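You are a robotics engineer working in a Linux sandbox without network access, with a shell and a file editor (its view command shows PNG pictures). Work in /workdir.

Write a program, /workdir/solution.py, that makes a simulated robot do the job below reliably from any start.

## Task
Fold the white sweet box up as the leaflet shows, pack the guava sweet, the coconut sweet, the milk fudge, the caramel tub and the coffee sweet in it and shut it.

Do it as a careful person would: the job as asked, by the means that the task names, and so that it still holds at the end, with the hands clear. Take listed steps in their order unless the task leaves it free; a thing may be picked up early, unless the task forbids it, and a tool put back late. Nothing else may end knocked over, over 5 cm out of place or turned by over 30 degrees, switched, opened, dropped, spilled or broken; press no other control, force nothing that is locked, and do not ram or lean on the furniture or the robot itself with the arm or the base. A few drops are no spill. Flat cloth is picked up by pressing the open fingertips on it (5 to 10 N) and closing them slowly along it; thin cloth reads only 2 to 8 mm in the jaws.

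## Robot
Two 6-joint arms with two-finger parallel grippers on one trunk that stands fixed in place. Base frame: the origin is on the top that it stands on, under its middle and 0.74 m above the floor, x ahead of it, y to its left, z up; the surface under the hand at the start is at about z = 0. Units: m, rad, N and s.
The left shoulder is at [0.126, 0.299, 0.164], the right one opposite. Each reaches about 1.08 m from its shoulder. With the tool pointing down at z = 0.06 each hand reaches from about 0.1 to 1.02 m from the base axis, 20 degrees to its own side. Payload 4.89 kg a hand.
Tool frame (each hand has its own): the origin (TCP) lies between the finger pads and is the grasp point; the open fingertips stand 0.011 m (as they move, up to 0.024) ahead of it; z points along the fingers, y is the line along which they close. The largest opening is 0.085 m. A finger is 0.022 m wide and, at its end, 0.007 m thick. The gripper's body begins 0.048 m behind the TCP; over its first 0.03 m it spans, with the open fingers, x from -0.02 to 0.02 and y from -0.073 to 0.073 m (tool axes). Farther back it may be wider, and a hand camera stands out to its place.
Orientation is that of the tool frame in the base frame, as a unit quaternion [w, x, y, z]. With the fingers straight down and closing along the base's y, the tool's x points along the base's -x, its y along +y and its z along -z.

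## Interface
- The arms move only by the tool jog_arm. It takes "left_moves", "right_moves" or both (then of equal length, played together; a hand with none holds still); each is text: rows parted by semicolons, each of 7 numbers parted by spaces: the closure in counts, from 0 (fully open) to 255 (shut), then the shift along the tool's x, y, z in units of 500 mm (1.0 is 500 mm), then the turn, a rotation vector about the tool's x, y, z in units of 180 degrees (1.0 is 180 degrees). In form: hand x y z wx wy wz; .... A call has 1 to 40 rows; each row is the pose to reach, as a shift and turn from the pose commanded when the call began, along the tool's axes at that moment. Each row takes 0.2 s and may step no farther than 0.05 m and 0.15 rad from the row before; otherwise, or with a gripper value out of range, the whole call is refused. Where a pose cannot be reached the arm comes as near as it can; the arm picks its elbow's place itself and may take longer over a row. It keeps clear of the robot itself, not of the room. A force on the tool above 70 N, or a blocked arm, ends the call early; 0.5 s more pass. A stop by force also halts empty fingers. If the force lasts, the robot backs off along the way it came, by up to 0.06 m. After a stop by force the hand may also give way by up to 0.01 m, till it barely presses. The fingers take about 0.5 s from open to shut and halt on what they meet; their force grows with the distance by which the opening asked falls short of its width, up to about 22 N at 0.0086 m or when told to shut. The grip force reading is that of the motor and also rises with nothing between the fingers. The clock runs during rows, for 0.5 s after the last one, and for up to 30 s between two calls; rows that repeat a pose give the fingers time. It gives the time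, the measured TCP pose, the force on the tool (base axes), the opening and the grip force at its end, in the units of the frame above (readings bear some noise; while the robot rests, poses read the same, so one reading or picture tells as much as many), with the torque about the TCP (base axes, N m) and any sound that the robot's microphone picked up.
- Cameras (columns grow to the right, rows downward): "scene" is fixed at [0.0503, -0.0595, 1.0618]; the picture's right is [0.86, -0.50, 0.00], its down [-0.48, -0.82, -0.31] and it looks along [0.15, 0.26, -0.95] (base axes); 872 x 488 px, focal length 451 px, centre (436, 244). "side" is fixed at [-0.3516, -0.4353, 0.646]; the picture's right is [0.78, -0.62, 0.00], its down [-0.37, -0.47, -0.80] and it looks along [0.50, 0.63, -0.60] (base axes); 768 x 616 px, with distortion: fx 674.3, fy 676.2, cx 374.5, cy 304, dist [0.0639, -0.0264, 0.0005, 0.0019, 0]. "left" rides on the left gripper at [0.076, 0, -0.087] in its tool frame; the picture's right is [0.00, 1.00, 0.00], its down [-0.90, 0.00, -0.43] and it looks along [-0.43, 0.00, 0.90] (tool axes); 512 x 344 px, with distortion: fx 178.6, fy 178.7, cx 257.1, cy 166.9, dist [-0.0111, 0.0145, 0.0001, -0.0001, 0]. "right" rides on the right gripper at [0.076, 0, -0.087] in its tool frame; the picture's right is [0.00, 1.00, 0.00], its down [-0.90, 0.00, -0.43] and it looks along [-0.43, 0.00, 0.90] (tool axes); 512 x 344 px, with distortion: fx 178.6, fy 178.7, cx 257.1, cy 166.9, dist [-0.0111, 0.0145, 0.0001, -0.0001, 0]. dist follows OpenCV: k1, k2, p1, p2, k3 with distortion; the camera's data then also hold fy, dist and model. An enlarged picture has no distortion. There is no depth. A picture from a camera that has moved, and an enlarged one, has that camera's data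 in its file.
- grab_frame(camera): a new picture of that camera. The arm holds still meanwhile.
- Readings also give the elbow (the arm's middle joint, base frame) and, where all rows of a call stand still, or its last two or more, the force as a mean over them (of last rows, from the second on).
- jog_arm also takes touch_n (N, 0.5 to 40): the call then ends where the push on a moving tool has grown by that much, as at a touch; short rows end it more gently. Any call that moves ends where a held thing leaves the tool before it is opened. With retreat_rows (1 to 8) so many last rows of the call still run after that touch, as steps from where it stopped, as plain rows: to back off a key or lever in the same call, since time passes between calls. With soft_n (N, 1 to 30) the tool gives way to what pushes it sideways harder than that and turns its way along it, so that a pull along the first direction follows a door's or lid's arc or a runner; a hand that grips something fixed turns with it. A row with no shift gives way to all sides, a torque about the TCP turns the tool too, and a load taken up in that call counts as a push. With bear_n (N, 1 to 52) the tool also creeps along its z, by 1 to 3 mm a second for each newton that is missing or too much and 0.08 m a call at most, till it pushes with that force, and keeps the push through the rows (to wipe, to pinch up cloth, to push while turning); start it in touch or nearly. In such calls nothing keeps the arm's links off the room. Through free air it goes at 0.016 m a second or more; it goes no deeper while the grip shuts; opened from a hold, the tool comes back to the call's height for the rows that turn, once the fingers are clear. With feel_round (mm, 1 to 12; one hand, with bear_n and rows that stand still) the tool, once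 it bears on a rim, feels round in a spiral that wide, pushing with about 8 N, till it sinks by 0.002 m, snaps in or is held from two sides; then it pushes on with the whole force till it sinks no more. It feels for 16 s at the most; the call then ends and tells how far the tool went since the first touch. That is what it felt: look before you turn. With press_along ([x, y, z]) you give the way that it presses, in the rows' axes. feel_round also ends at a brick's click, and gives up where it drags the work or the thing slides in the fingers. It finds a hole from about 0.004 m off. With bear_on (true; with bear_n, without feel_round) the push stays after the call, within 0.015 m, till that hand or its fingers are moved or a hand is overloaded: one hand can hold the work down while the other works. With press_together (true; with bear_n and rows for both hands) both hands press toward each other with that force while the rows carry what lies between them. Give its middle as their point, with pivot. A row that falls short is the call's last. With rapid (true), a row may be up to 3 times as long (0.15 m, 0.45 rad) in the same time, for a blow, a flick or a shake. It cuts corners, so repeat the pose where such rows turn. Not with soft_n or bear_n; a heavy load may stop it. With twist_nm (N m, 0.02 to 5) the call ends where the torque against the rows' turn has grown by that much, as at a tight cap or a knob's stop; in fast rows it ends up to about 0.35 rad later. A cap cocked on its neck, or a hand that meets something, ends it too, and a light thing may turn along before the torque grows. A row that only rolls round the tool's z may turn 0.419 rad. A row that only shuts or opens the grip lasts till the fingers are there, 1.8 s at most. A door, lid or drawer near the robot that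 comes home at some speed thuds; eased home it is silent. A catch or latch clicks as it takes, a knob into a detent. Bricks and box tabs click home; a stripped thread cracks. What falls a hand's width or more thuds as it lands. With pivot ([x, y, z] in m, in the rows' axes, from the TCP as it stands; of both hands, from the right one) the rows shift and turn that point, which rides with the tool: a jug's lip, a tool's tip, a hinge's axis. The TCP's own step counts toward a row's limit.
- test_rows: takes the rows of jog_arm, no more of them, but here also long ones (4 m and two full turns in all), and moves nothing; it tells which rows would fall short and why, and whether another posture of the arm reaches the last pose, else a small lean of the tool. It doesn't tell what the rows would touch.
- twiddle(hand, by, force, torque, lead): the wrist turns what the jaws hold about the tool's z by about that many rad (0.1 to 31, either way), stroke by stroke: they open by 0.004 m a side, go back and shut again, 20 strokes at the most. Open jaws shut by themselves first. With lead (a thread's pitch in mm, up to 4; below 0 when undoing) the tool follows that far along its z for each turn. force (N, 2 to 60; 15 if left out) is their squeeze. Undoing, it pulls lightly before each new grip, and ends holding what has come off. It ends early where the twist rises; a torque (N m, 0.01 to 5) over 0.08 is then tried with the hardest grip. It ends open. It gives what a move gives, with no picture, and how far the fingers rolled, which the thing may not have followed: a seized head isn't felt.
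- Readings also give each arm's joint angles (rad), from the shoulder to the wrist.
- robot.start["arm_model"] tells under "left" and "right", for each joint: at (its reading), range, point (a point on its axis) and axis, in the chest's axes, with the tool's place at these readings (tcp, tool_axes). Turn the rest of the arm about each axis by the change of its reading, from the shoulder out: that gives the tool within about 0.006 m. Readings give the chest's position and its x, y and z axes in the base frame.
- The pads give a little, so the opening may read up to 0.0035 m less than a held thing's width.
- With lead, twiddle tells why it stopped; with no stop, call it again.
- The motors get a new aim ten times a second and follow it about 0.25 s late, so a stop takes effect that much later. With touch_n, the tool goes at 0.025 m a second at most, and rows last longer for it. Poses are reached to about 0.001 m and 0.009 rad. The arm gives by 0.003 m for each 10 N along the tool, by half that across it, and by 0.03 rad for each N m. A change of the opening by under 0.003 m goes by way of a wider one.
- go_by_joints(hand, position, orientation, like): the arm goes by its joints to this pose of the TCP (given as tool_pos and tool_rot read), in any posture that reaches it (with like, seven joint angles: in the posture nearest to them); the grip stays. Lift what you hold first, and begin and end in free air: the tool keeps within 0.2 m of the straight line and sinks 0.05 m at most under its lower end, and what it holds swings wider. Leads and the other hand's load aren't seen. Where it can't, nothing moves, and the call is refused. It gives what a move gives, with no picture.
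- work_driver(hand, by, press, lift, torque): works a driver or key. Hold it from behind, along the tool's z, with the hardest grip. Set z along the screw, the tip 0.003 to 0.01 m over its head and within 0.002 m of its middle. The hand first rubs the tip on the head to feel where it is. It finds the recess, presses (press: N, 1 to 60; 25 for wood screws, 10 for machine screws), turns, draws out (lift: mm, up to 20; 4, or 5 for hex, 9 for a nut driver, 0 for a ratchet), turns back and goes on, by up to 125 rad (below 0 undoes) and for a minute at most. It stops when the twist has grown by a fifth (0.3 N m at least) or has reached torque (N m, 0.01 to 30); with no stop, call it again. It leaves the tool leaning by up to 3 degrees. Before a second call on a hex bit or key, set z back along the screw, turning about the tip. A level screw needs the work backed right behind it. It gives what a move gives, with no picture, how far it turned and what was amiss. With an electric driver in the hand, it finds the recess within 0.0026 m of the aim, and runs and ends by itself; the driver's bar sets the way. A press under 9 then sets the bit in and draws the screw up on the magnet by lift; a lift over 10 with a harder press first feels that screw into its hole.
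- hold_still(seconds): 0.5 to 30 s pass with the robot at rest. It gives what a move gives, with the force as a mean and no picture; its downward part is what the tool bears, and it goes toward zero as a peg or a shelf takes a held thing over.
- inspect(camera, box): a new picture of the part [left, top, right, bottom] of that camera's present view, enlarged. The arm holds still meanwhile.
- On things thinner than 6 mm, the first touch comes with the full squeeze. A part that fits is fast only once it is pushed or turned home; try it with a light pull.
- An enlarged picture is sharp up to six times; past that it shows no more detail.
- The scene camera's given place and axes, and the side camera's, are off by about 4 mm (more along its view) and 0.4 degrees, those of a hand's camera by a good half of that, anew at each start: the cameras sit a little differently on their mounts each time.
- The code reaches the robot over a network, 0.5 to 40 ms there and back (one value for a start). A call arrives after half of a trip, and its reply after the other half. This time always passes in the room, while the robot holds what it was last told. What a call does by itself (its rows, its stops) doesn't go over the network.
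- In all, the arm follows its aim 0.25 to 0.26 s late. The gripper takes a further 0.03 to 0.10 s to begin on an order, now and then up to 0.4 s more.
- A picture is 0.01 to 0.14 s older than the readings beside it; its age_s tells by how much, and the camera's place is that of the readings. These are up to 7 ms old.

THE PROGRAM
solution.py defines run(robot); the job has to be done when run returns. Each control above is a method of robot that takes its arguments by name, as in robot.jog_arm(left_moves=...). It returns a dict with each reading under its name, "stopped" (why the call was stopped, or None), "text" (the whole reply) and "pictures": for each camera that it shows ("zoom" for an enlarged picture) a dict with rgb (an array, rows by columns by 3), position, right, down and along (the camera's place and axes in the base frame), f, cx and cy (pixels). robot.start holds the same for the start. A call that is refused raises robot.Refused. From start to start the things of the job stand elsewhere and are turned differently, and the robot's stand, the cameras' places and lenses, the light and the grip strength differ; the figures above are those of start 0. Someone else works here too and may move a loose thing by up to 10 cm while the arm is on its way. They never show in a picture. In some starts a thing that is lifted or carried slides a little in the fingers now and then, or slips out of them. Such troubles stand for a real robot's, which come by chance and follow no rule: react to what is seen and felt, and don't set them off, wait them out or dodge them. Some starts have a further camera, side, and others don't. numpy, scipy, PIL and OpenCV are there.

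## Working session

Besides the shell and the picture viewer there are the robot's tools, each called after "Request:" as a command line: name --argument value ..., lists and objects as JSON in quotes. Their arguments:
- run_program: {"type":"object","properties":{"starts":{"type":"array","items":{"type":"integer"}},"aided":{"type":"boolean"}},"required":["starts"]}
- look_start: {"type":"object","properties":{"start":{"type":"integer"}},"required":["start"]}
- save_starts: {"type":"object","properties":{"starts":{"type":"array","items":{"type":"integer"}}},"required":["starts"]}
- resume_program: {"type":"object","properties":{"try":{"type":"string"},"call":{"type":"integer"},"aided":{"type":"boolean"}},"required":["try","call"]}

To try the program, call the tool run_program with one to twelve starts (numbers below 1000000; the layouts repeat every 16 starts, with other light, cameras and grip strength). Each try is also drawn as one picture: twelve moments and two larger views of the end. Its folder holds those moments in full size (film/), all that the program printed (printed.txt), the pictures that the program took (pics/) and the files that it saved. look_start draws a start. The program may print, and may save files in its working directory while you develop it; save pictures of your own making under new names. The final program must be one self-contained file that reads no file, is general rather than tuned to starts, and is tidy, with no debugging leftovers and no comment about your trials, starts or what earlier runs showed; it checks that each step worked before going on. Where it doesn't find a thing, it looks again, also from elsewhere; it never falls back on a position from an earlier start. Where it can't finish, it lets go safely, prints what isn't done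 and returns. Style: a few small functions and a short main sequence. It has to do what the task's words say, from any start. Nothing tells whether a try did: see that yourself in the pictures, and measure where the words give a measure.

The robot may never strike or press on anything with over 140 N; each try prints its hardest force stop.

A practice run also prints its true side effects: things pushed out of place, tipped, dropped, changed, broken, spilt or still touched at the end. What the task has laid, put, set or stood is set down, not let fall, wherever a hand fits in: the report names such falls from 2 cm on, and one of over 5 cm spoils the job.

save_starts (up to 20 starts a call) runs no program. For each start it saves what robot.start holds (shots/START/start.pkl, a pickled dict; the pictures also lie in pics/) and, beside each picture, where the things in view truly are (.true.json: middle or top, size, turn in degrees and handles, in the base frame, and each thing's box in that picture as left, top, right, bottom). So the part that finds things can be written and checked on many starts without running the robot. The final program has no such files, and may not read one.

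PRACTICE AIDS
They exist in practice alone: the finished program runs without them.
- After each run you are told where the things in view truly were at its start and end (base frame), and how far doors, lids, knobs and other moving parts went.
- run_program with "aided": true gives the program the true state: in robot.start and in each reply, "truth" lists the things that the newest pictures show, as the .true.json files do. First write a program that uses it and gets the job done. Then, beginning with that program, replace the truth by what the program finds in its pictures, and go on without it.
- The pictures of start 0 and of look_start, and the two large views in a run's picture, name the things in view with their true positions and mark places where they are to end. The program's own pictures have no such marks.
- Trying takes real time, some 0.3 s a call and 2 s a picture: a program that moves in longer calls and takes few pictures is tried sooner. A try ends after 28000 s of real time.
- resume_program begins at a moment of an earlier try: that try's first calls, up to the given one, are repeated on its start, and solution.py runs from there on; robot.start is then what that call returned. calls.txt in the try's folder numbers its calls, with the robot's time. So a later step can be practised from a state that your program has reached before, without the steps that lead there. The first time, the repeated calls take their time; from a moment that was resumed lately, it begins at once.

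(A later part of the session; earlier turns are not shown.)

```bash
cd /workdir && cat exp.sh && wc -l src/*.py && cat src/a_core.py
```

```text
#!/bin/bash
cd /workdir; cat src/a_core.py $(ls src/b_*.py 2>/dev/null) src/c_fold.py src/z_dev.py src/d_main0.py $1 > solution.py; python3 -m py_compile solution.py && echo built
  189 src/a_core.py
  156 src/b_see.py
  403 src/c_fold.py
   91 src/d_main0.py
   38 src/z_dev.py
  877 total
"""Fold the sweet box as its leaflet shows, pack the five sweets in it and shut it.

The box's own frame has its origin in the middle of the base, x across the side walls and
y toward the front wall. Lengths within a Frame are in mm, all angles in degrees.
"""
import re

import cv2
import numpy as np
from scipy.spatial.transform import Rotation

HANDS = ("left", "right")
OTHER = {"left": "right", "right": "left"}
SIDE = {"left": -1, "right": 1}     # the side wall that each hand works on
UP = np.array([0.0, 0.0, 1.0])
DOWN = np.diag([-1.0, 1.0, -1.0])   # tool axes with the fingers straight down
SHUT = 255
STAY = None                         # a waypoint that repeats the one before


class Failed(Exception):
    """A step did not come out as it should."""


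def require(condition, trouble):
    if not condition:
        raise Failed(trouble)


# ---------------------------------------------------------------- poses

def about(axis, degrees):
    return Rotation.from_euler(axis, degrees, degrees=True).as_matrix()


def sin(degrees):
    return np.sin(np.radians(degrees))


def cos(degrees):
    return np.cos(np.radians(degrees))


def tip_reach(gap):
    """How far (m) the fingertips stand ahead of the TCP with the jaws gap mm apart."""
    return (np.sqrt(57.5 ** 2 - (gap / 2 - 5.7) ** 2) - 33.5) / 1000


def closure(gap):
    return int(np.clip(round(SHUT * (1 - gap / 85)), 0, SHUT))


def jaws(tips, along, across, gap=0):
    """The waypoint with the fingertips' middle at tips, pointing along, closing across."""
    axes = np.column_stack([np.cross(across, along), across, along])
    return tips - along * tip_reach(gap), axes, closure(gap)


def shut(pose):
    return pose[0], pose[1], SHUT


def shifted(pose, by):
    return pose[0] + by, pose[1], pose[2]


class Frame:
    """A level frame on the table, with its origin at (x, y) m."""

    def __init__(self, x, y, yaw):
        self.origin, self.yaw, self.axes = np.array([x, y, 0.0]), yaw, about("z", yaw)

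    def point(self, *mm):
        return self.origin + self.axes @ mm / 1000

    def local(self, point):
        return (point - self.origin) @ self.axes * 1000

    def moved(self, x, y, yaw=0):
        return Frame(*self.point(x, y, 0)[:2], self.yaw + yaw)

    def tool(self, x, y, z, yaw=0, lean_x=0, lean_y=0, gap=0):
        """Fingers down with their lowest corner at z, the wrist leaning toward +x and +y."""
        lean = Rotation.from_rotvec(np.radians([-lean_y, lean_x, 0])).as_matrix()
        axes = self.axes @ lean @ about("z", yaw) @ DOWN
        corner = 11 * abs(axes[2, 0]) + 4.2 * abs(axes[2, 1])
        return jaws(self.point(x, y, z + corner), axes[:, 2], axes[:, 1], gap)


TABLE = Frame(0, 0, 0)


# ---------------------------------------------------------------- moving

def rows_through(start, way, step, turn):
    """Cut a list of waypoints into rows that the arm accepts."""
    rows = []
    for goal in way:
        goal = start if goal is STAY else goal
        shift = goal[0] - start[0]
        swing = Rotation.from_matrix(start[1].T @ goal[1]).as_rotvec()
        count = max(1, int(np.ceil(max(np.linalg.norm(shift) / step, np.linalg.norm(swing) / turn) - 1e-6)))
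        rows += [(start[0] + shift * k, start[1] @ Rotation.from_rotvec(swing * k).as_matrix(), goal[2])
                 for k in np.arange(1, count + 1) / count]
        start = goal
    return rows


class Arms:
    """Moves the hands through waypoints (position, axes, closure) in the base frame.

    After mirror() the hands swap their names and y its sign, in readings and moves alike.
    """

    def __init__(self, robot):
        self.robot, self.now, self.heard = robot, robot.start, ""
        self.real, self.flip = {hand: hand for hand in HANDS}, np.ones(3)
        self.goal = {hand: (*self.pose(hand), closure(self.gap(hand))) for hand in HANDS}
        self.aim = dict(self.goal)      # what the robot holds; a stop parts it from the goal
        restore(self)  # dev

    def mirror(self):
        self.real, self.flip = OTHER, np.array([1, -1, 1])
        self.goal = {OTHER[hand]: (*self.reflect(position, axes), grip) for hand, (position, axes, grip) in self.goal.items()}
        self.aim = dict(self.goal)

    def reflect(self, position, axes):
        return position * self.flip, axes * np.outer(self.flip, self.flip)

    def reading(self, hand, name):
        return np.array(self.now[f"{self.real[hand]}_{name}"])

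    def pose(self, hand):
        return self.reflect(self.reading(hand, "tool_pos"), Rotation.from_quat(np.roll(self.reading(hand, "tool_rot"), -1)).as_matrix())

    def gap(self, hand):
        return self.reading(hand, "grip_width") * 1000

    def force(self, hand):
        return self.reading(hand, "contact_force") * self.flip

    def tips(self, hand):
        position, axes = self.pose(hand)
        return position + axes[:, 2] * tip_reach(self.gap(hand))

    def wait(self, seconds):
        self.now = self.robot.hold_still(seconds=seconds)

    def rise(self, hand, mm=85):
        self.go(hand, shifted(self.goal[hand], UP * mm / 1000))

    def go(self, hand, *way, step=0.04, turn=0.13):
        """Card that springs off a finger ends a call as a lost load does: the rest is then sent anew."""
        rows = rows_through(self.aim[hand], way, step, turn)
        for _ in range(len(rows) // 40 + 6):
            done = self.play(hand, rows[:40])
            rows = rows_through(self.aim[hand], rows[done:], 0.045, 0.145)
            if not rows:
                return
        raise Failed(f"the {self.real[hand]} hand keeps being stopped")

    def text(self, hand, rows):
        position, axes = self.aim[hand][:2]
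        lines = []
        for row in rows:
            shift, swing = self.reflect((row[0] - position) @ axes, axes.T @ row[1])
            numbers = np.r_[shift / 0.5, Rotation.from_matrix(swing).as_rotvec() / np.pi]
            lines.append(f"{row[2]} " + " ".join(f"{n:.6f}" for n in numbers))
        return ";".join(lines)

    def play(self, hand, rows):
        """Send one call, and give the number of rows that it finished."""
        moves, other = {hand: rows}, OTHER[hand]
        if self.aim[other] is not self.goal[other]:
            moves[other] = [self.goal[other]] * len(rows)
        self.now = self.robot.jog_arm(**{self.real[h] + "_moves": self.text(h, moves[h]) for h in moves})
        self.heard += " ".join(re.findall(r"heard:.*", self.now["text"]))
        for h in moves:
            self.aim[h] = self.goal[h] = moves[h][-1]
        stop = self.now["stopped"]
        short = "out of reach" in self.now["text"] and np.linalg.norm(self.pose(hand)[0] - rows[-1][0]) > 0.004
        if stop or short:
            self.aim.update({h: (*self.pose(h), self.goal[h][2]) for h in (HANDS if stop else [hand])})
        keep(self)  # dev
        if short or stop and "left the tool" not in stop:
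            self.goal = dict(self.aim)
            raise Failed(stop or f"the {self.real[hand]} hand cannot reach its place")
        row = re.search(r"row (\d+)", stop or "")
        return int(row[1]) - 1 if row else len(rows)
```

```bash
cd /workdir && cat src/b_see.py
```

```text
# ---------------------------------------------------------------- the blank

def symmetric(*half):
    return [*half, *[(-x, y) for x, y in half[::-1]]]


def blank_panels():
    """name: (parent, nearest point of its hinge line, corners), in mm on the flat blank."""
    panels = {"base": (None, (0, 1), symmetric((91.5, -84), (91.5, 84))),
              "front": ("base", (0, 84), symmetric((93, 84), (93, 135))),
              "rim": ("front", (0, 135), symmetric((88, 135), (88, 140.5))),
              "inner": ("rim", (0, 140.5), symmetric((88, 140.5), (85, 188))),
              "back": ("base", (0, -84), symmetric((92, -84), (92, -133))),
              "lid": ("back", (0, -133), symmetric((88, -133), (88, -291))),
              "flap": ("lid", (0, -291), symmetric((83, -291), (71, -332)))}
    for side in (-1, 1):
        wall = ("wall", side)
        half = {wall: ("base", (91.5, 0), [(91.5, -81), (140.5, -81), (140.5, 81), (91.5, 81)]),
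                ("tab", side): ("inner", (0, 188), [(31, 188), (33, 191), (65, 191), (67, 188)]),
                ("wing", side): ("lid", (88, 0), [(88, -140), (98, -143), (112, -158), (128.5, -184), (128.5, -268), (88, -284)])}
        for end, tip in ((-1, 136.5), (1, 142)):
            corners = [(94.5, 81), (94.5, tip), (128, tip), (138.5, tip - 20), (138.5, 81)]
            half["ear", side, end] = (wall, (0, end * 81), np.multiply(corners, (1, end)))
        panels.update({name: (parent, np.multiply(hinge, (side, 1)), np.multiply(corners, (side, 1)))
                       for name, (parent, hinge, corners) in half.items()})
    return panels


def along_outline(corners, spacing):
    """Evenly spaced points on a polygon, with the direction of its side at each."""
    points, directions = [], []
    for start, end in zip(np.array(corners, float), np.roll(corners, -1, axis=0)):
        length = np.linalg.norm(end - start)
        count = max(1, round(length / spacing))
        points += [start + (end - start) * (k + 0.5) / count for k in range(count)]
        directions += [(end - start) / length] * count
    return np.array(points), np.array(directions)


PANELS = blank_panels()
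EDGES = np.array([[index, *point, z, *(point + direction), z]
                  for index, (_, _, corners) in enumerate(PANELS.values())
                  for point, direction in zip(*along_outline(corners, 4)) for z in (-1.5, 1.5)])


def fold_up(state, panel, points):
    """Where points of the flat blank lie for a state (x, y, yaw, and each panel's angle)."""
    turns, shifts = {None: about("z", state[2])}, {None: np.array([state[0], state[1], 1.5])}
    for (name, (parent, hinge, _)), angle in zip(PANELS.items(), state[3:]):
        hinge = np.array([*hinge, 0.0])
        turn = cv2.Rodrigues(np.array([hinge[1], -hinge[0], 0]) * np.radians(angle) / np.hypot(*hinge[:2]))[0]
        turns[name], shifts[name] = turns[parent] @ turn, shifts[parent] + turns[parent] @ (hinge - turn @ hinge)
    turns, shifts = (np.array([table[name] for name in PANELS])[np.asarray(panel, int)] for table in (turns, shifts))
    return ((turns @ points[..., None])[..., 0] + shifts) / 1000


# ---------------------------------------------------------------- pictures

def ramp(values, low, high):
    return np.clip((values - low) / (high - low), 0, 1)


def sample(image, pixels):
    pixels = np.clip(pixels, -9, 9999).astype(np.float32)
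    rows = pixels.reshape(len(pixels), -1, 2)
    return cv2.remap(image, rows, None, cv2.INTER_LINEAR, borderValue=np.nan).reshape(pixels.shape[:-1])


def colour_cast(picture):
    """How far the log colours of the table, the commonest warm thing in view, are off plain wood."""
    logs = np.log(picture["rgb"].reshape(-1, 3) + 8.0)
    warmth = logs[:, 0] - logs[:, 2]
    warm = (warmth > 0.12) & (warmth < 0.65) & (logs[:, 1] > 4.4)
    wood = np.median((logs - logs[:, 1:2])[warm], axis=0)
    return wood - (0.13, 0, -0.25)


class View:
    """A hand camera's picture without distortion and colour cast."""

    def __init__(self, picture, flip, cast, hand):
        self.hand, self.position = hand, picture["position"] * flip
        self.axes = np.column_stack([picture[name] * flip for name in ("right", "down", "along")])
        self.lens = np.array([[picture["f"], 0, picture["cx"] - 0.5],
                              [0, picture.get("fy", picture["f"]), picture["cy"] - 0.5], [0, 0, 1]])
        rgb = cv2.undistort(picture["rgb"].astype(np.float32), self.lens, np.array(picture.get("dist", np.zeros(5))))
        self.red, self.green, self.blue = cv2.split(np.float32(np.log(cv2.GaussianBlur(rgb, (0, 0), 0.6) + 8) - cast))
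        self.wood = ramp(self.red - self.blue, 0.04, 0.32)

    def pixels(self, points, mount):
        """mount is the camera's shift (mm) and turn (degrees) on the hand."""
        local = ((points - self.position) @ self.axes - mount[:3] / 1000) @ cv2.Rodrigues(np.radians(mount[3:]))[0]
        return local @ self.lens[:2].T / np.maximum(local[..., 2:], 0.01)


def silhouette(view, mount, state):
    """The rows of EDGES that bound the box in this view, their pixels and the outward normals."""
    points, ahead = (view.pixels(fold_up(state, EDGES[:, 0], EDGES[:, k:k + 3]), mount) for k in (1, 4))
    cover = np.zeros(np.multiply(view.wood.shape, 3), np.float32)
    for index, (_, _, corners) in enumerate(PANELS.values()):
        slab = np.array([(x, y, z) for x, y in corners for z in (-1.5, 1.5)])
        hull = cv2.convexHull(np.int32(np.round(3 * view.pixels(fold_up(state, [index], slab), mount))))
        cv2.fillConvexPoly(cover, hull, 1)
    normals = (ahead - points) @ [[0, 1], [-1, 0]]
    normals /= np.linalg.norm(normals, axis=1, keepdims=True) + 1e-9
    normals *= np.where(sample(cover, 3 * (points + 2 * normals)) > 0.5, -1, 1)[:, None]
    inside, beside, outside = (sample(cover, 3 * (points + k * normals)) for k in (-2, 0.8, 3))
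    bounding = (inside > 0.5) & (beside < 0.5) & (outside < 0.5)
    return EDGES[bounding], points[bounding], normals[bounding]


def match_edges(view, mount, state, reach):
    """For each point of the silhouette, the nearest step from card to wood within reach pixels."""
    edges, points, normals = silhouette(view, mount, state)
    if not len(edges):
        return edges, points, normals, 0
    offsets = np.arange(-reach - 2, reach + 2.1, 0.5)
    lines = points[:, None] + offsets[:, None] * normals[:, None]
    wood, light = sample(view.wood, lines), sample(view.green, lines)
    step = (wood[:, 8:] - wood[:, :-8] > 0.55) & (light[:, :-8] > np.maximum(light[:, 8:] - 0.35, 4.2))
    crossing = step & (wood[:, 4:-4] <= 0.5) & (wood[:, 5:-3] > 0.5)
    with np.errstate(all="ignore"):
        places = np.where(crossing, offsets[4:-4] + 0.5 * (0.5 - wood[:, 4:-4]) / (wood[:, 5:-3] - wood[:, 4:-4]), np.inf)
    place = places[np.arange(len(places)), np.abs(places).argmin(axis=1)]
    found = np.isfinite(place)
    bare = np.sum(sample(view.wood, points - 2.5 * normals) > 0.7)
    return edges[found], points[found] + place[found, None] * normals[found], normals[found], bare


def fit_box(views, mounts, state, spread):
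    """Fit the state and both mounts (one vector) to the views; spread is how well each is known.

    Gives that vector, how uncertain x, y and yaw remain (mm) and the share of the outline that agrees.
    """
    size = len(state)
    prior = np.r_[state, mounts["left"], mounts["right"]]
    guess, free = prior.copy(), np.flatnonzero(spread)

    def mount(vector, view):
        return vector[size:].reshape(2, 6)[HANDS.index(view.hand)]

    def misses(vector):
        return np.concatenate([((view.pixels(fold_up(vector[:size], edges[:, 0], edges[:, 1:4]), mount(vector, view)) - pixels)
                                * normals).sum(axis=1) for view, (edges, pixels, normals, _) in zip(views, matches)])

    for reach in (12, 10, 8, 6, 4, 3, 2, 2, 2):
        matches = [match_edges(view, mount(guess, view), guess[:size], reach) for view in views]
        miss = misses(guess)
        slopes = np.column_stack([(misses(guess + 0.01 * np.eye(len(guess))[k]) - miss) / 0.01 for k in free])
        weighted = slopes.T / (1 + (3 * miss / reach) ** 2) ** 2 / (reach / 2) ** 2
        covariance = np.linalg.inv(weighted @ slopes + np.diag(spread[free] ** -2.0))
        guess[free] -= covariance @ (weighted @ miss + (guess - prior)[free] / spread[free] ** 2)
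    doubt = np.sqrt(np.diag(covariance)[:3]) * (1, 1, 2)
    return guess, doubt, len(miss) / (1 + len(miss) + sum(match[3] for match in matches))
```

```bash
cd /workdir && cat src/c_fold.py
```

```text
# ---------------------------------------------------------------- holding and carrying

PARK = {"left": TABLE.tool(-190, 200, 120, -90, -10), "right": TABLE.tool(215, 130, 130, 90, 5)}
JAWS_ACROSS_WALL = {"left": -90, "right": 90}


def park(arms, hand):
    arms.rise(hand)
    arms.go(hand, PARK[hand])


def pin(arms, hand, box, x, y, posture, depth=6.5):
    """Hold the base down with the shut fingers; posture is (yaw, lean_x, lean_y) on the table."""
    spot = Frame(*box.point(x, y, 0)[:2], 0)
    touch = spot.tool(0, 0, 3, *posture)
    inward = touch[1][:, 2] / -touch[1][2, 2] * [0.75, 0.75, 1] / 1000
    arms.go(hand, *[spot.tool(0, 0, z, *posture) for z in (85, 10, 7, 5, 3)],
            *[shifted(touch, inward * mm) for mm in (2, 4, 3 + depth)], STAY)
    say(arms, 'pin', hand)  # dev
    require(arms.force(hand)[2] > 4 and arms.tips(hand)[2] < 0.02, "the base is not held down")


def pinch(arms, hand, what, *way, least=1.5, most=5.5):
    """Go along way, shut the jaws at its end and check that card is between them."""
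    arms.go(hand, *way[:-1], shut(way[-1]), STAY, STAY)
    say(arms, 'pinch ' + what, hand)  # dev
    require(least < arms.gap(hand) < most, f"the {what} is not between the fingers")


def frames_through(box, *goals):
    frames = []
    for goal in goals:
        count = 1 + int(abs(goal.yaw - box.yaw) / 6)
        frames += [Frame(*(box.origin + (goal.origin - box.origin) * k)[:2], box.yaw + (goal.yaw - box.yaw) * k)
                   for k in np.arange(1, count + 1) / count]
        box = goal
    return frames


class WallGrip:
    """One hand's grip on its side wall, at y along it, by which the box is slid and turned."""

    def __init__(self, arms, hand, box, y, lean_y, lean):
        self.arms, self.hand, self.box, self.y, self.lean_y, self.lean = arms, hand, box, y, lean_y, lean
        pinch(arms, hand, "side wall", self.pose(box, 85, 40), STAY, *[self.pose(box, 22, gap) for gap in (40, 20, 8, 3)])

    def pose(self, box, height, gap, lean=None, out=0):
        side = SIDE[self.hand]
        position, axes, grip = box.tool(0, 0, height, JAWS_ACROSS_WALL[self.hand], 0, self.lean_y, gap)
        tilt = box.axes @ about("y", side * (self.lean if lean is None else lean)) @ box.axes.T
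        return box.point(side * (91.5 + out), self.y, 1.5) + tilt @ (position - box.origin), tilt @ axes, grip

    def carry(self, *goals, lean=None):
        frames = frames_through(self.box, *goals)
        leans = np.linspace(self.lean, self.lean if lean is None else lean, len(frames) + 1)[1:]
        self.arms.go(self.hand, *[shut(self.pose(frame, 22, 3, k)) for frame, k in zip(frames, leans)], STAY, step=0.015)
        say(self.arms, 'carried', self.hand)  # dev
        self.box, self.lean = frames[-1], leans[-1]
        return self.box

    def release(self):
        out = 10 - self.lean / 2
        self.arms.go(self.hand, self.pose(self.box, 22, 12), self.pose(self.box, 22, 44, out=out), STAY,
                     self.pose(self.box, 85, 44, out=out))
        say(self.arms, 'released', self.hand)  # dev


def front_grip(box, z, gap):
    return box.tool(40, 81, z, 180, 20, 0, gap)


def grip_front(arms, box):
    pinch(arms, "right", "front wall", front_grip(box, 80, 40), STAY,
          *[front_grip(box, 18, gap) for gap in (40, 16, 9)], least=7, most=12)


def carry_by_front(arms, box, goal):
    arms.go("right", *[shut(front_grip(frame, 18, 9)) for frame in frames_through(box, goal)], STAY, step=0.01)
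    say(arms, 'carried', 'right')  # dev
    return goal


def release_front(arms, box):
    arms.go("right", front_grip(box, 18, 36), STAY, front_grip(box, 80, 36))


# ---------------------------------------------------------------- walls and ears

def feel_edge(arms, hand, hinge, length, at, push):
    """Set the fingertip down beyond a flat panel and push on its edge.

    hinge has x pointing out along the panel, and at(r, z) is the finger's pose against it.
    Gives how much farther out than thought the edge lies and the r and z of the push, or None.
    """
    z = -0.3
    arms.go(hand, at(length + 7, 70), STAY, *[at(length + 7, height) for height in (8, 5, 3, 1, z)], STAY, STAY, STAY)
    while arms.force(hand)[2] < 1.6 and z > -2.5:
        z -= 0.6
        arms.go(hand, at(length + 7, z), STAY, STAY, STAY)
    r = length - 1.5
    while r > length - 14:
        arms.go(hand, at(r, z), STAY, STAY, step=0.003)
        force = arms.force(hand) @ hinge.axes[:, 0]
        if force > push:
            free = at(length, z)
            log('   edge', round(float(hinge.local(arms.pose(hand)[0])[0] - hinge.local(free[0])[0]), 1), 'r', round(r - length, 1), 'f', round(force, 1), 'z', round(z, 1))  # dev
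            return hinge.local(arms.pose(hand)[0])[0] - hinge.local(free[0])[0], r, z
        r -= (1.5 * push - force) / 3.5
    say(arms, 'no edge', hand)  # dev
    return None


def fold_wall(arms, hand, box, y, lean_y, lean):
    """Lever a side wall up by its edge, then crease it well past upright so that it stays."""
    side, length = SIDE[hand], 49

    def at(r, z, lean=-3):
        return hinge.tool(r + 4.6, 0, z, 90, lean, lean_y * side)

    for attempt in range(5):
        hinge = box.moved(side * 91.5, y + (0, 4, -4)[attempt % 3], 90 - 90 * side)
        edge = feel_edge(arms, hand, hinge, length, at, 8)
        if edge:
            hinge, z = hinge.moved(edge[0], 0), edge[2]
            arms.go(hand, *[at(length * cos(a) - 3, 0.97 * length * sin(a) + z) for a in (0, 2, 5, 9, 14, 20, 27, 33)], STAY)
            say(arms, 'first', hand)  # dev
            arms.go(hand, at(length + 4, 0.4 * length), at(length + 4, 1.5), at(length - 1, 1.5), step=0.015)
            arms.go(hand, *[at(length * cos(a) - 3, length * (sin(a) - 0.2) + 1.5) for a in (12, 16, 22, 30, 40, 50, 60)], STAY)
            say(arms, 'second', hand)  # dev
            if np.linalg.norm(arms.force(hand)) > 5:
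                break
        arms.rise(hand, 30)
    else:
        raise Failed("a side wall does not come up")
    arms.go(hand, *[at(r, z, lean) for r, z in ((-15, 33), (-35, 24), (-41, 14), (-43, 9), (-43, 6))], STAY, step=0.012)
    say(arms, 'over', hand)  # dev
    require(arms.force(hand)[2] > 8, "a side wall is not creased")
    arms.wait(6)
    arms.go(hand, *[at(r, z, lean) for r, z in ((-35, 24), (-12, 34), (12, 36), (12, 75))], step=0.02)
    say(arms, 'set', hand)  # dev


def fold_ear(arms, hand, box, end, lean_y, lean_out):
    """Sweep an ear round against the inside of its wall, pinch the crease, and set the wall upright."""
    side = SIDE[hand]

    def at(inward, beyond, gap, lean=0, z=11):
        """The inner finger's place from the ear's hinge."""
        return box.tool(side * (91.5 - inward + gap / 2), end * (81 + beyond), z,
                        JAWS_ACROSS_WALL[hand], side * lean_out * lean, lean_y, gap)

    # the ear would jam on the flat panels beside it if its wall leant inward
    arms.go(hand, at(20, -27, 40, z=75), STAY, at(20, -27, 40, z=30), at(4, -27, 32, z=30), at(-6, -27, 30, z=30), STAY,
            at(6, -27, 32, z=30), at(6, -27, 32, z=75))
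    say(arms, 'leant', hand)  # dev
    arms.go(hand, at(-58, 22, 8, 1, 75), STAY, at(-58, 22, 8, 1), STAY)
    say(arms, 'beside', hand)  # dev
    arms.go(hand, at(-32, 22, 8, 1), at(-20, 32, 14, 1), at(-5, 41, 22, 1), at(14, 42, 38, 1), at(34, 26, 60, 1),
            at(33, 8, 60, 0.6), at(31, -10, 58, 0.2), at(26, -27, 52), STAY, step=0.01)
    say(arms, 'swept', hand)  # dev
    arms.go(hand, at(15, -27, 28), at(8, -27, 14), at(4, -27, 5), STAY, STAY, STAY)
    say(arms, 'pinched', hand)  # dev
    require(6.3 < arms.gap(hand) < 12, "an ear is not folded in")
    arms.go(hand, *[at(gap - 4, -27, gap) for gap in (24, 38, 52, 62, 70)], STAY, STAY, step=0.015)
    say(arms, 'opened', hand)  # dev
    arms.go(hand, at(60, -30, 70), at(60, -30, 70, z=45), at(52, -22, 70, z=75), step=0.015)
    say(arms, 'ear', hand)  # dev


def raise_front(arms, box):
    """Lift the front panels by their outer edge till the wall stands."""
    hand, length = "right", 104

    def at(r, z, roll=0):
        return hinge.tool(r + 5.4, 0, z, 85, -2, roll)

    def lift(r, z):
        arms.go(hand, at(r, z + 1, 10), at(r, z + 2, 20), at(r - 0.5, z + 3, 30), STAY, STAY)
        say(arms, 'rolled', hand)  # dev
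        for angles in ((8, 12, 16), (20, 25, 30), (36, 42, 48), (54, 60, 66)):
            bends = [(a, a + min(a, 22)) for a in angles]
            arms.go(hand, *[at(r - length + 51 * cos(a) + 53 * cos(b) + 1.5 * sin(b), z + 51 * sin(a) + 53 * sin(b) - 11, 30)
                            for a, b in bends], STAY, STAY, STAY, step=0.008)
            say(arms, f'up{angles[-1]}', hand)  # dev
            if angles[-1] <= 30 and np.linalg.norm(arms.force(hand)) < 2.5:
                return False
        return True

    for attempt in range(5):
        hinge = box.moved((12, 7, 15)[attempt % 3], 84, 90)
        edge = feel_edge(arms, hand, hinge, length, at, 6 + attempt / 2)
        if edge and lift(*edge[1:]):
            return
        arms.rise(hand, 30)
    raise Failed("the front wall does not come up")


def over_front(hinge, r, z, gap=0, lean=0):
    """The jaws across the front wall, with the inner finger's face at r from its hinge."""
    axes = hinge.axes @ about("y", lean) @ about("z", 90) @ DOWN
    return jaws(hinge.point(r + gap / 2 * cos(lean), 0, z - gap / 2 * sin(lean)), axes[:, 2], axes[:, 1], gap)


def roll_over(arms, hinge):
    """Fold the rim and the inner wall down over the ears."""
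    hand = "right"
    arms.go(hand, *[over_front(hinge, *place) for place in ((10, 86), (-11, 84, 0, 8), (-27, 77, 0, 12))], STAY, step=0.01)
    say(arms, 'up', hand)  # dev
    arms.go(hand, *[over_front(hinge, -27, 77, gap, 12 - gap / 10) for gap in range(6, 49, 6)], STAY)
    for place in ((-33, 68.7, 48, 7), (-36.5, 56, 48, 6), (-35.6, 43.4, 42, 4), (-30.5, 32, 35, 2),
                  (-27, 22, 31), (-27, 13, 31), (-24, 6, 27)):
        arms.go(hand, over_front(hinge, *place), STAY, step=0.006)
        say(arms, f'at{place[1]}', hand)  # dev
        require(arms.force(hand)[2] < 22, "the inner wall does not go down")
    squeeze(arms, hinge)


def squeeze(arms, hinge):
    hand = "right"
    for middle, z in ((-7, 6), (-4, 6), (-2, 7), (0, 8), (0, 11), (1, 14)):     # the arm helps the inner finger
        arms.go(hand, shut(over_front(hinge, middle - 5, z, 10)), STAY, STAY, STAY)
        say(arms, 'squeeze', hand)  # dev
        if arms.gap(hand) < 12:
            break
    require(arms.gap(hand) < 12, "the inner wall does not close on the ears")
    arms.go(hand, over_front(hinge, -8, z, 10), over_front(hinge, -18, z, 30), STAY, STAY, over_front(hinge, -18, 75, 30))
    say(arms, 'open', hand)  # dev


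def lock_tabs(arms, hinge, clicks):
    """Press on the rim; if the tabs stick, draw the inner wall down between the sliding fingers."""
    hand = "right"
    for _ in range(3):
        arms.go(hand, *[hinge.tool(-5, 12, z, 90) for z in (75, 75, 75, 57)])
        for z in (52, 49, 46, 43):
            arms.go(hand, hinge.tool(-5, 12, z, 90), STAY, STAY)
            say(arms, f'rim{z}', hand)  # dev
        arms.rise(hand, 35)
        if arms.heard.count("click") >= clicks + 2:
            return
        places = ((75, 30), (75, 30), (20, 30), (20, 0), (20, 0), (20, 0), (17, 0), (15, 6), (13, 6), (12, 9), (12, 30), (12, 30), (75, 30))
        arms.go(hand, *[over_front(hinge, -3.5 - gap / 2, z, gap) for z, gap in places])
    raise Failed("the tabs do not click home")


# ---------------------------------------------------------------- the lid

def lid_frame(box, back, bend):
    """The lid's hinge and axes, with the back wall raised by back and the lid bent on by bend."""
    return box.point(0, -84 - 49 * cos(back), 1.5 + 49 * sin(back)), box.axes @ about("x", -back - bend)


def on_flap(box, back, bend, fold, r, gap, x=0):
    hinge, lid = lid_frame(box, back, bend)
    flap = lid @ about("x", -fold)
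    return jaws(hinge + (lid @ [x, -158, 0] - flap[:, 1] * r) / 1000, flap[:, 1], flap[:, 2], gap)


def raise_lid(arms, box):
    """Crease the back wall by swinging the lid up by its flap; it springs back to about half-way."""
    hand = "left"
    pinch(arms, hand, "lid flap", on_flap(box, 0, 0, 0, 70, 60), STAY, on_flap(box, 0, 0, 0, 18, 60), on_flap(box, 0, 0, 0, 18, 3))
    arms.go(hand, *[shut(on_flap(box, a, min(a / 2, 14), min(0, 51 - a), 18, 3)) for a in range(10, 91, 10)], STAY, step=0.03)
    say(arms, 'lid up', hand)  # dev
    arms.wait(3)
    arms.go(hand, *[shut(on_flap(box, a, a / 5 - 4, min(0, 51 - a), 18, 3)) for a in (80, 70, 60, 50, 45)], STAY, step=0.03)
    arms.go(hand, on_flap(box, 45, 5, 0, 18, 85), STAY, on_flap(box, 45, 5, 0, 70, 85))
    say(arms, 'free', hand)  # dev


def facing_lid(box):
    """The left hand behind the open lid, its camera on top."""
    hinge, lid = lid_frame(box, 40, 5)
    return jaws(hinge + lid @ [-10, -235, 25] / 1000, lid[:, 1], lid[:, 0], 60)


def fold_wing(arms, box, side):
    """Turn a wing up between the fingers, as far as they fit under it."""
    hand = "left"
    hinge, lid = lid_frame(box, 45, 5)

    def at(fold, gap=3, off=0):
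        wing = lid @ about("y", -side * fold)
        along = wing @ about("z", side * 10)[:, 1]
        tips = hinge + (lid @ [side * 88, -116, 0] + wing[:, 0] * side * 36 - along * off) / 1000
        return jaws(tips, along, -side * wing[:, 2], gap)

    pinch(arms, hand, "lid wing", at(0, 85, 95), STAY, at(0, 85), at(0))
    arms.go(hand, *[shut(at(a)) for a in range(8, 137, 8)], STAY, turn=0.14)
    say(arms, 'rolled', hand)  # dev
    arms.go(hand, *[shut(at(a)) for a in range(128, 87, -8)], STAY, turn=0.14)
    arms.go(hand, at(84, 30), at(76, 30), STAY, at(76, 30, 95))
    say(arms, 'free', hand)  # dev


def crease_wing(arms, box, side):
    """Take the lid's edge between the fingers, sweep the standing wing over and pinch it flat."""
    hand = "left"
    hinge, lid = lid_frame(box, 43, 5)
    along = lid @ about("z", side * 24)[:, 1]

    def at(inward, above, gap, off=0):
        """The upper finger's place from the wing's hinge; the free lid hangs about 20 mm lower."""
        tips = hinge + lid @ [side * (88 - inward), -118 - off, above - gap / 2] / 1000
        return jaws(tips, along, -side * lid[:, 2], gap)

    arms.go(hand, at(-20, 20, 33, 80))
    for low in (4, -5, 11):
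        arms.go(hand, at(-34, low, 33, 20), at(-34, low, 33), STAY)
        say(arms, 'beside', hand)  # dev
        arms.go(hand, at(-6, low, 33), at(4, 32, 31), at(12, 29, 27), at(17, 25, 23), at(21, 20, 18), STAY, STAY, step=0.006)
        say(arms, 'swept', hand)  # dev
        creased = side * arms.force(hand) @ box.axes[:, 0] > 2
        if creased:
            arms.go(hand, at(21, 10, 10), at(21, 3.5, 5), STAY, STAY, STAY)
            say(arms, 'pinched', hand)  # dev
            arms.wait(6)
        arms.go(hand, at(20, 20, 22), at(6, 22, 30), at(-10, 12, 40), at(-30, 6, 40), STAY, step=0.015)
        if creased:
            arms.go(hand, at(-26, 16, 40, 80), facing_lid(box))
            say(arms, 'creased', hand)  # dev
            return
    raise Failed("a lid wing is not creased")


def fold_flap(arms, box):
    """Crease the flap only part of the way: its spring is what keeps the lid shut."""
    hand = "left"

    def at(back, fold, r=22, gap=3):
        return on_flap(box, back, 3, fold, r, gap, x=40)

    pinch(arms, hand, "lid flap", at(42, 0, 75, 85), at(42, -32, 70, 85), STAY, at(42, -32, 22, 85), at(42, -32))
    arms.go(hand, *[shut(at(np.interp(a, (40, 100), (42, 28)), a)) for a in np.linspace(-24, 100, 18)], STAY, turn=0.14)
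    say(arms, 'bent', hand)  # dev
    arms.wait(3)
    arms.go(hand, *[shut(at(np.interp(a, (65, 100), (38, 28)), a)) for a in np.linspace(100, 65, 6)],
            at(38, 60, 22, 40), STAY, at(38, 60, 75, 40))
    say(arms, 'free', hand)  # dev


def behind_lid(box, back, bend, along, rise, off=0):
    """The shut fingers, raised by rise, with their tips on the lid's outer face."""
    hinge, lid = lid_frame(box, back, bend)
    axes = box.axes @ about("x", -rise)
    depth = 1.5 + off + 4.2 * abs(cos(back + bend - rise))
    return jaws(hinge + lid @ [0, -along, -depth] / 1000, axes[:, 1], axes[:, 2])


def on_lid(box, slope, beyond, tilt, gap=0, off=0):
    """One finger on top of the nearly shut lid, beyond mm short of its front edge."""
    hinge, lid = lid_frame(box, 88, 92 - slope)
    axes = lid @ about("x", tilt)
    tips = hinge + (lid @ [0, beyond - 158, -1.5] + axes[:, 2] * gap / 2 - axes[:, 1] * off) / 1000
    return jaws(tips, axes[:, 1], axes[:, 2], gap)


def astride_flap(box, slope, fold, tilt, off=0):
    """One finger on the lid and the other on the flap's face, 24 mm below its crease."""
    beyond = -24 * cos(tilt + fold) / cos(tilt)
    return on_lid(box, slope, beyond, tilt, beyond * sin(tilt) + 24 * sin(tilt + fold) + 3, off)


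def lower_lid(arms, box):
    """The left hand pushes the lid over while the right one keeps the box from sliding."""
    def fence(off, z):
        return box.tool(0, 94.4 + off, z, 90, 0, 38)

    arms.go("right", fence(30, 100), STAY, fence(10, 18), fence(0, 18), STAY)
    say(arms, 'fence', 'right')  # dev
    arms.go("left", behind_lid(box, 35, 0, 250, 8), behind_lid(box, 0, 0, 230, 0, 10), behind_lid(box, 0, 0, 140, 0, 10),
            behind_lid(box, 20, 0, 120, 0), behind_lid(box, 45, 0, 100, 8), STAY)
    for stretch in (((60, 5), (75, 10), (88, 15), (90, 25), (90, 37)), ((90, 47),), ((90, 54), (90, 60), (90, 66))):
        arms.go("left", *[behind_lid(box, back, bend, np.interp(bend, (25, 66), (100, 70)), (back + bend - 5) / 5)
                          for back, bend in stretch], STAY, step=0.015)
        say(arms, f's{stretch[-1]}', 'left')  # dev
        require(np.linalg.norm(arms.force("left")) < 12, "the lid does not come down")
    arms.go("right", fence(20, 40), fence(45, 100), box.tool(0, 130, 125, 0, 0, 10, 60))


def tuck_flap(arms, box):
    """The right hand bends the flap in behind the front wall and presses the lid home."""
    hand, axes = "right", box.axes @ about("x", -25)

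    def fence(y, z):
        return jaws(box.point(0, y, z), axes[:, 1], axes[:, 2])

    arms.go(hand, *[astride_flap(box, 24, 58, 68, off) for off in (25, 8, 2)], STAY)
    say(arms, 'on lid', hand)  # dev
    arms.go("left", behind_lid(box, 90, 66, 50, 30, 12), fence(-105, 75), fence(-100, 36), fence(-92, 36), fence(-88, 36), STAY)
    for place in ((23, 60, 67), (22, 70, 60), (21, 82, 51), (20, 93, 43), (19, 103, 36), (16, 103, 36), (13, 103, 36), (11.5, 101, 37)):
        arms.go(hand, astride_flap(box, *place), STAY, STAY)
        say(arms, f'v{place}', hand)  # dev
    arms.go(hand, on_lid(box, 11, 23, 50, 36), on_lid(box, 10, 24, 70, 36), on_lid(box, 9, 25, 88, 30), on_lid(box, 9, 25, 88), STAY)
    for slope in (5, 2, 0):
        arms.go(hand, on_lid(box, slope, 25, 90 - slope), STAY)
        say(arms, f'press{slope}', hand)  # dev
    arms.wait(5)
    arms.go("left", fence(-120, 40), fence(-200, 100))
    arms.go(hand, on_lid(box, 0, 25, 90, 0, 20), STAY, on_lid(box, 0, 25, 90, 0, 90))
    say(arms, 'off', hand)  # dev
```

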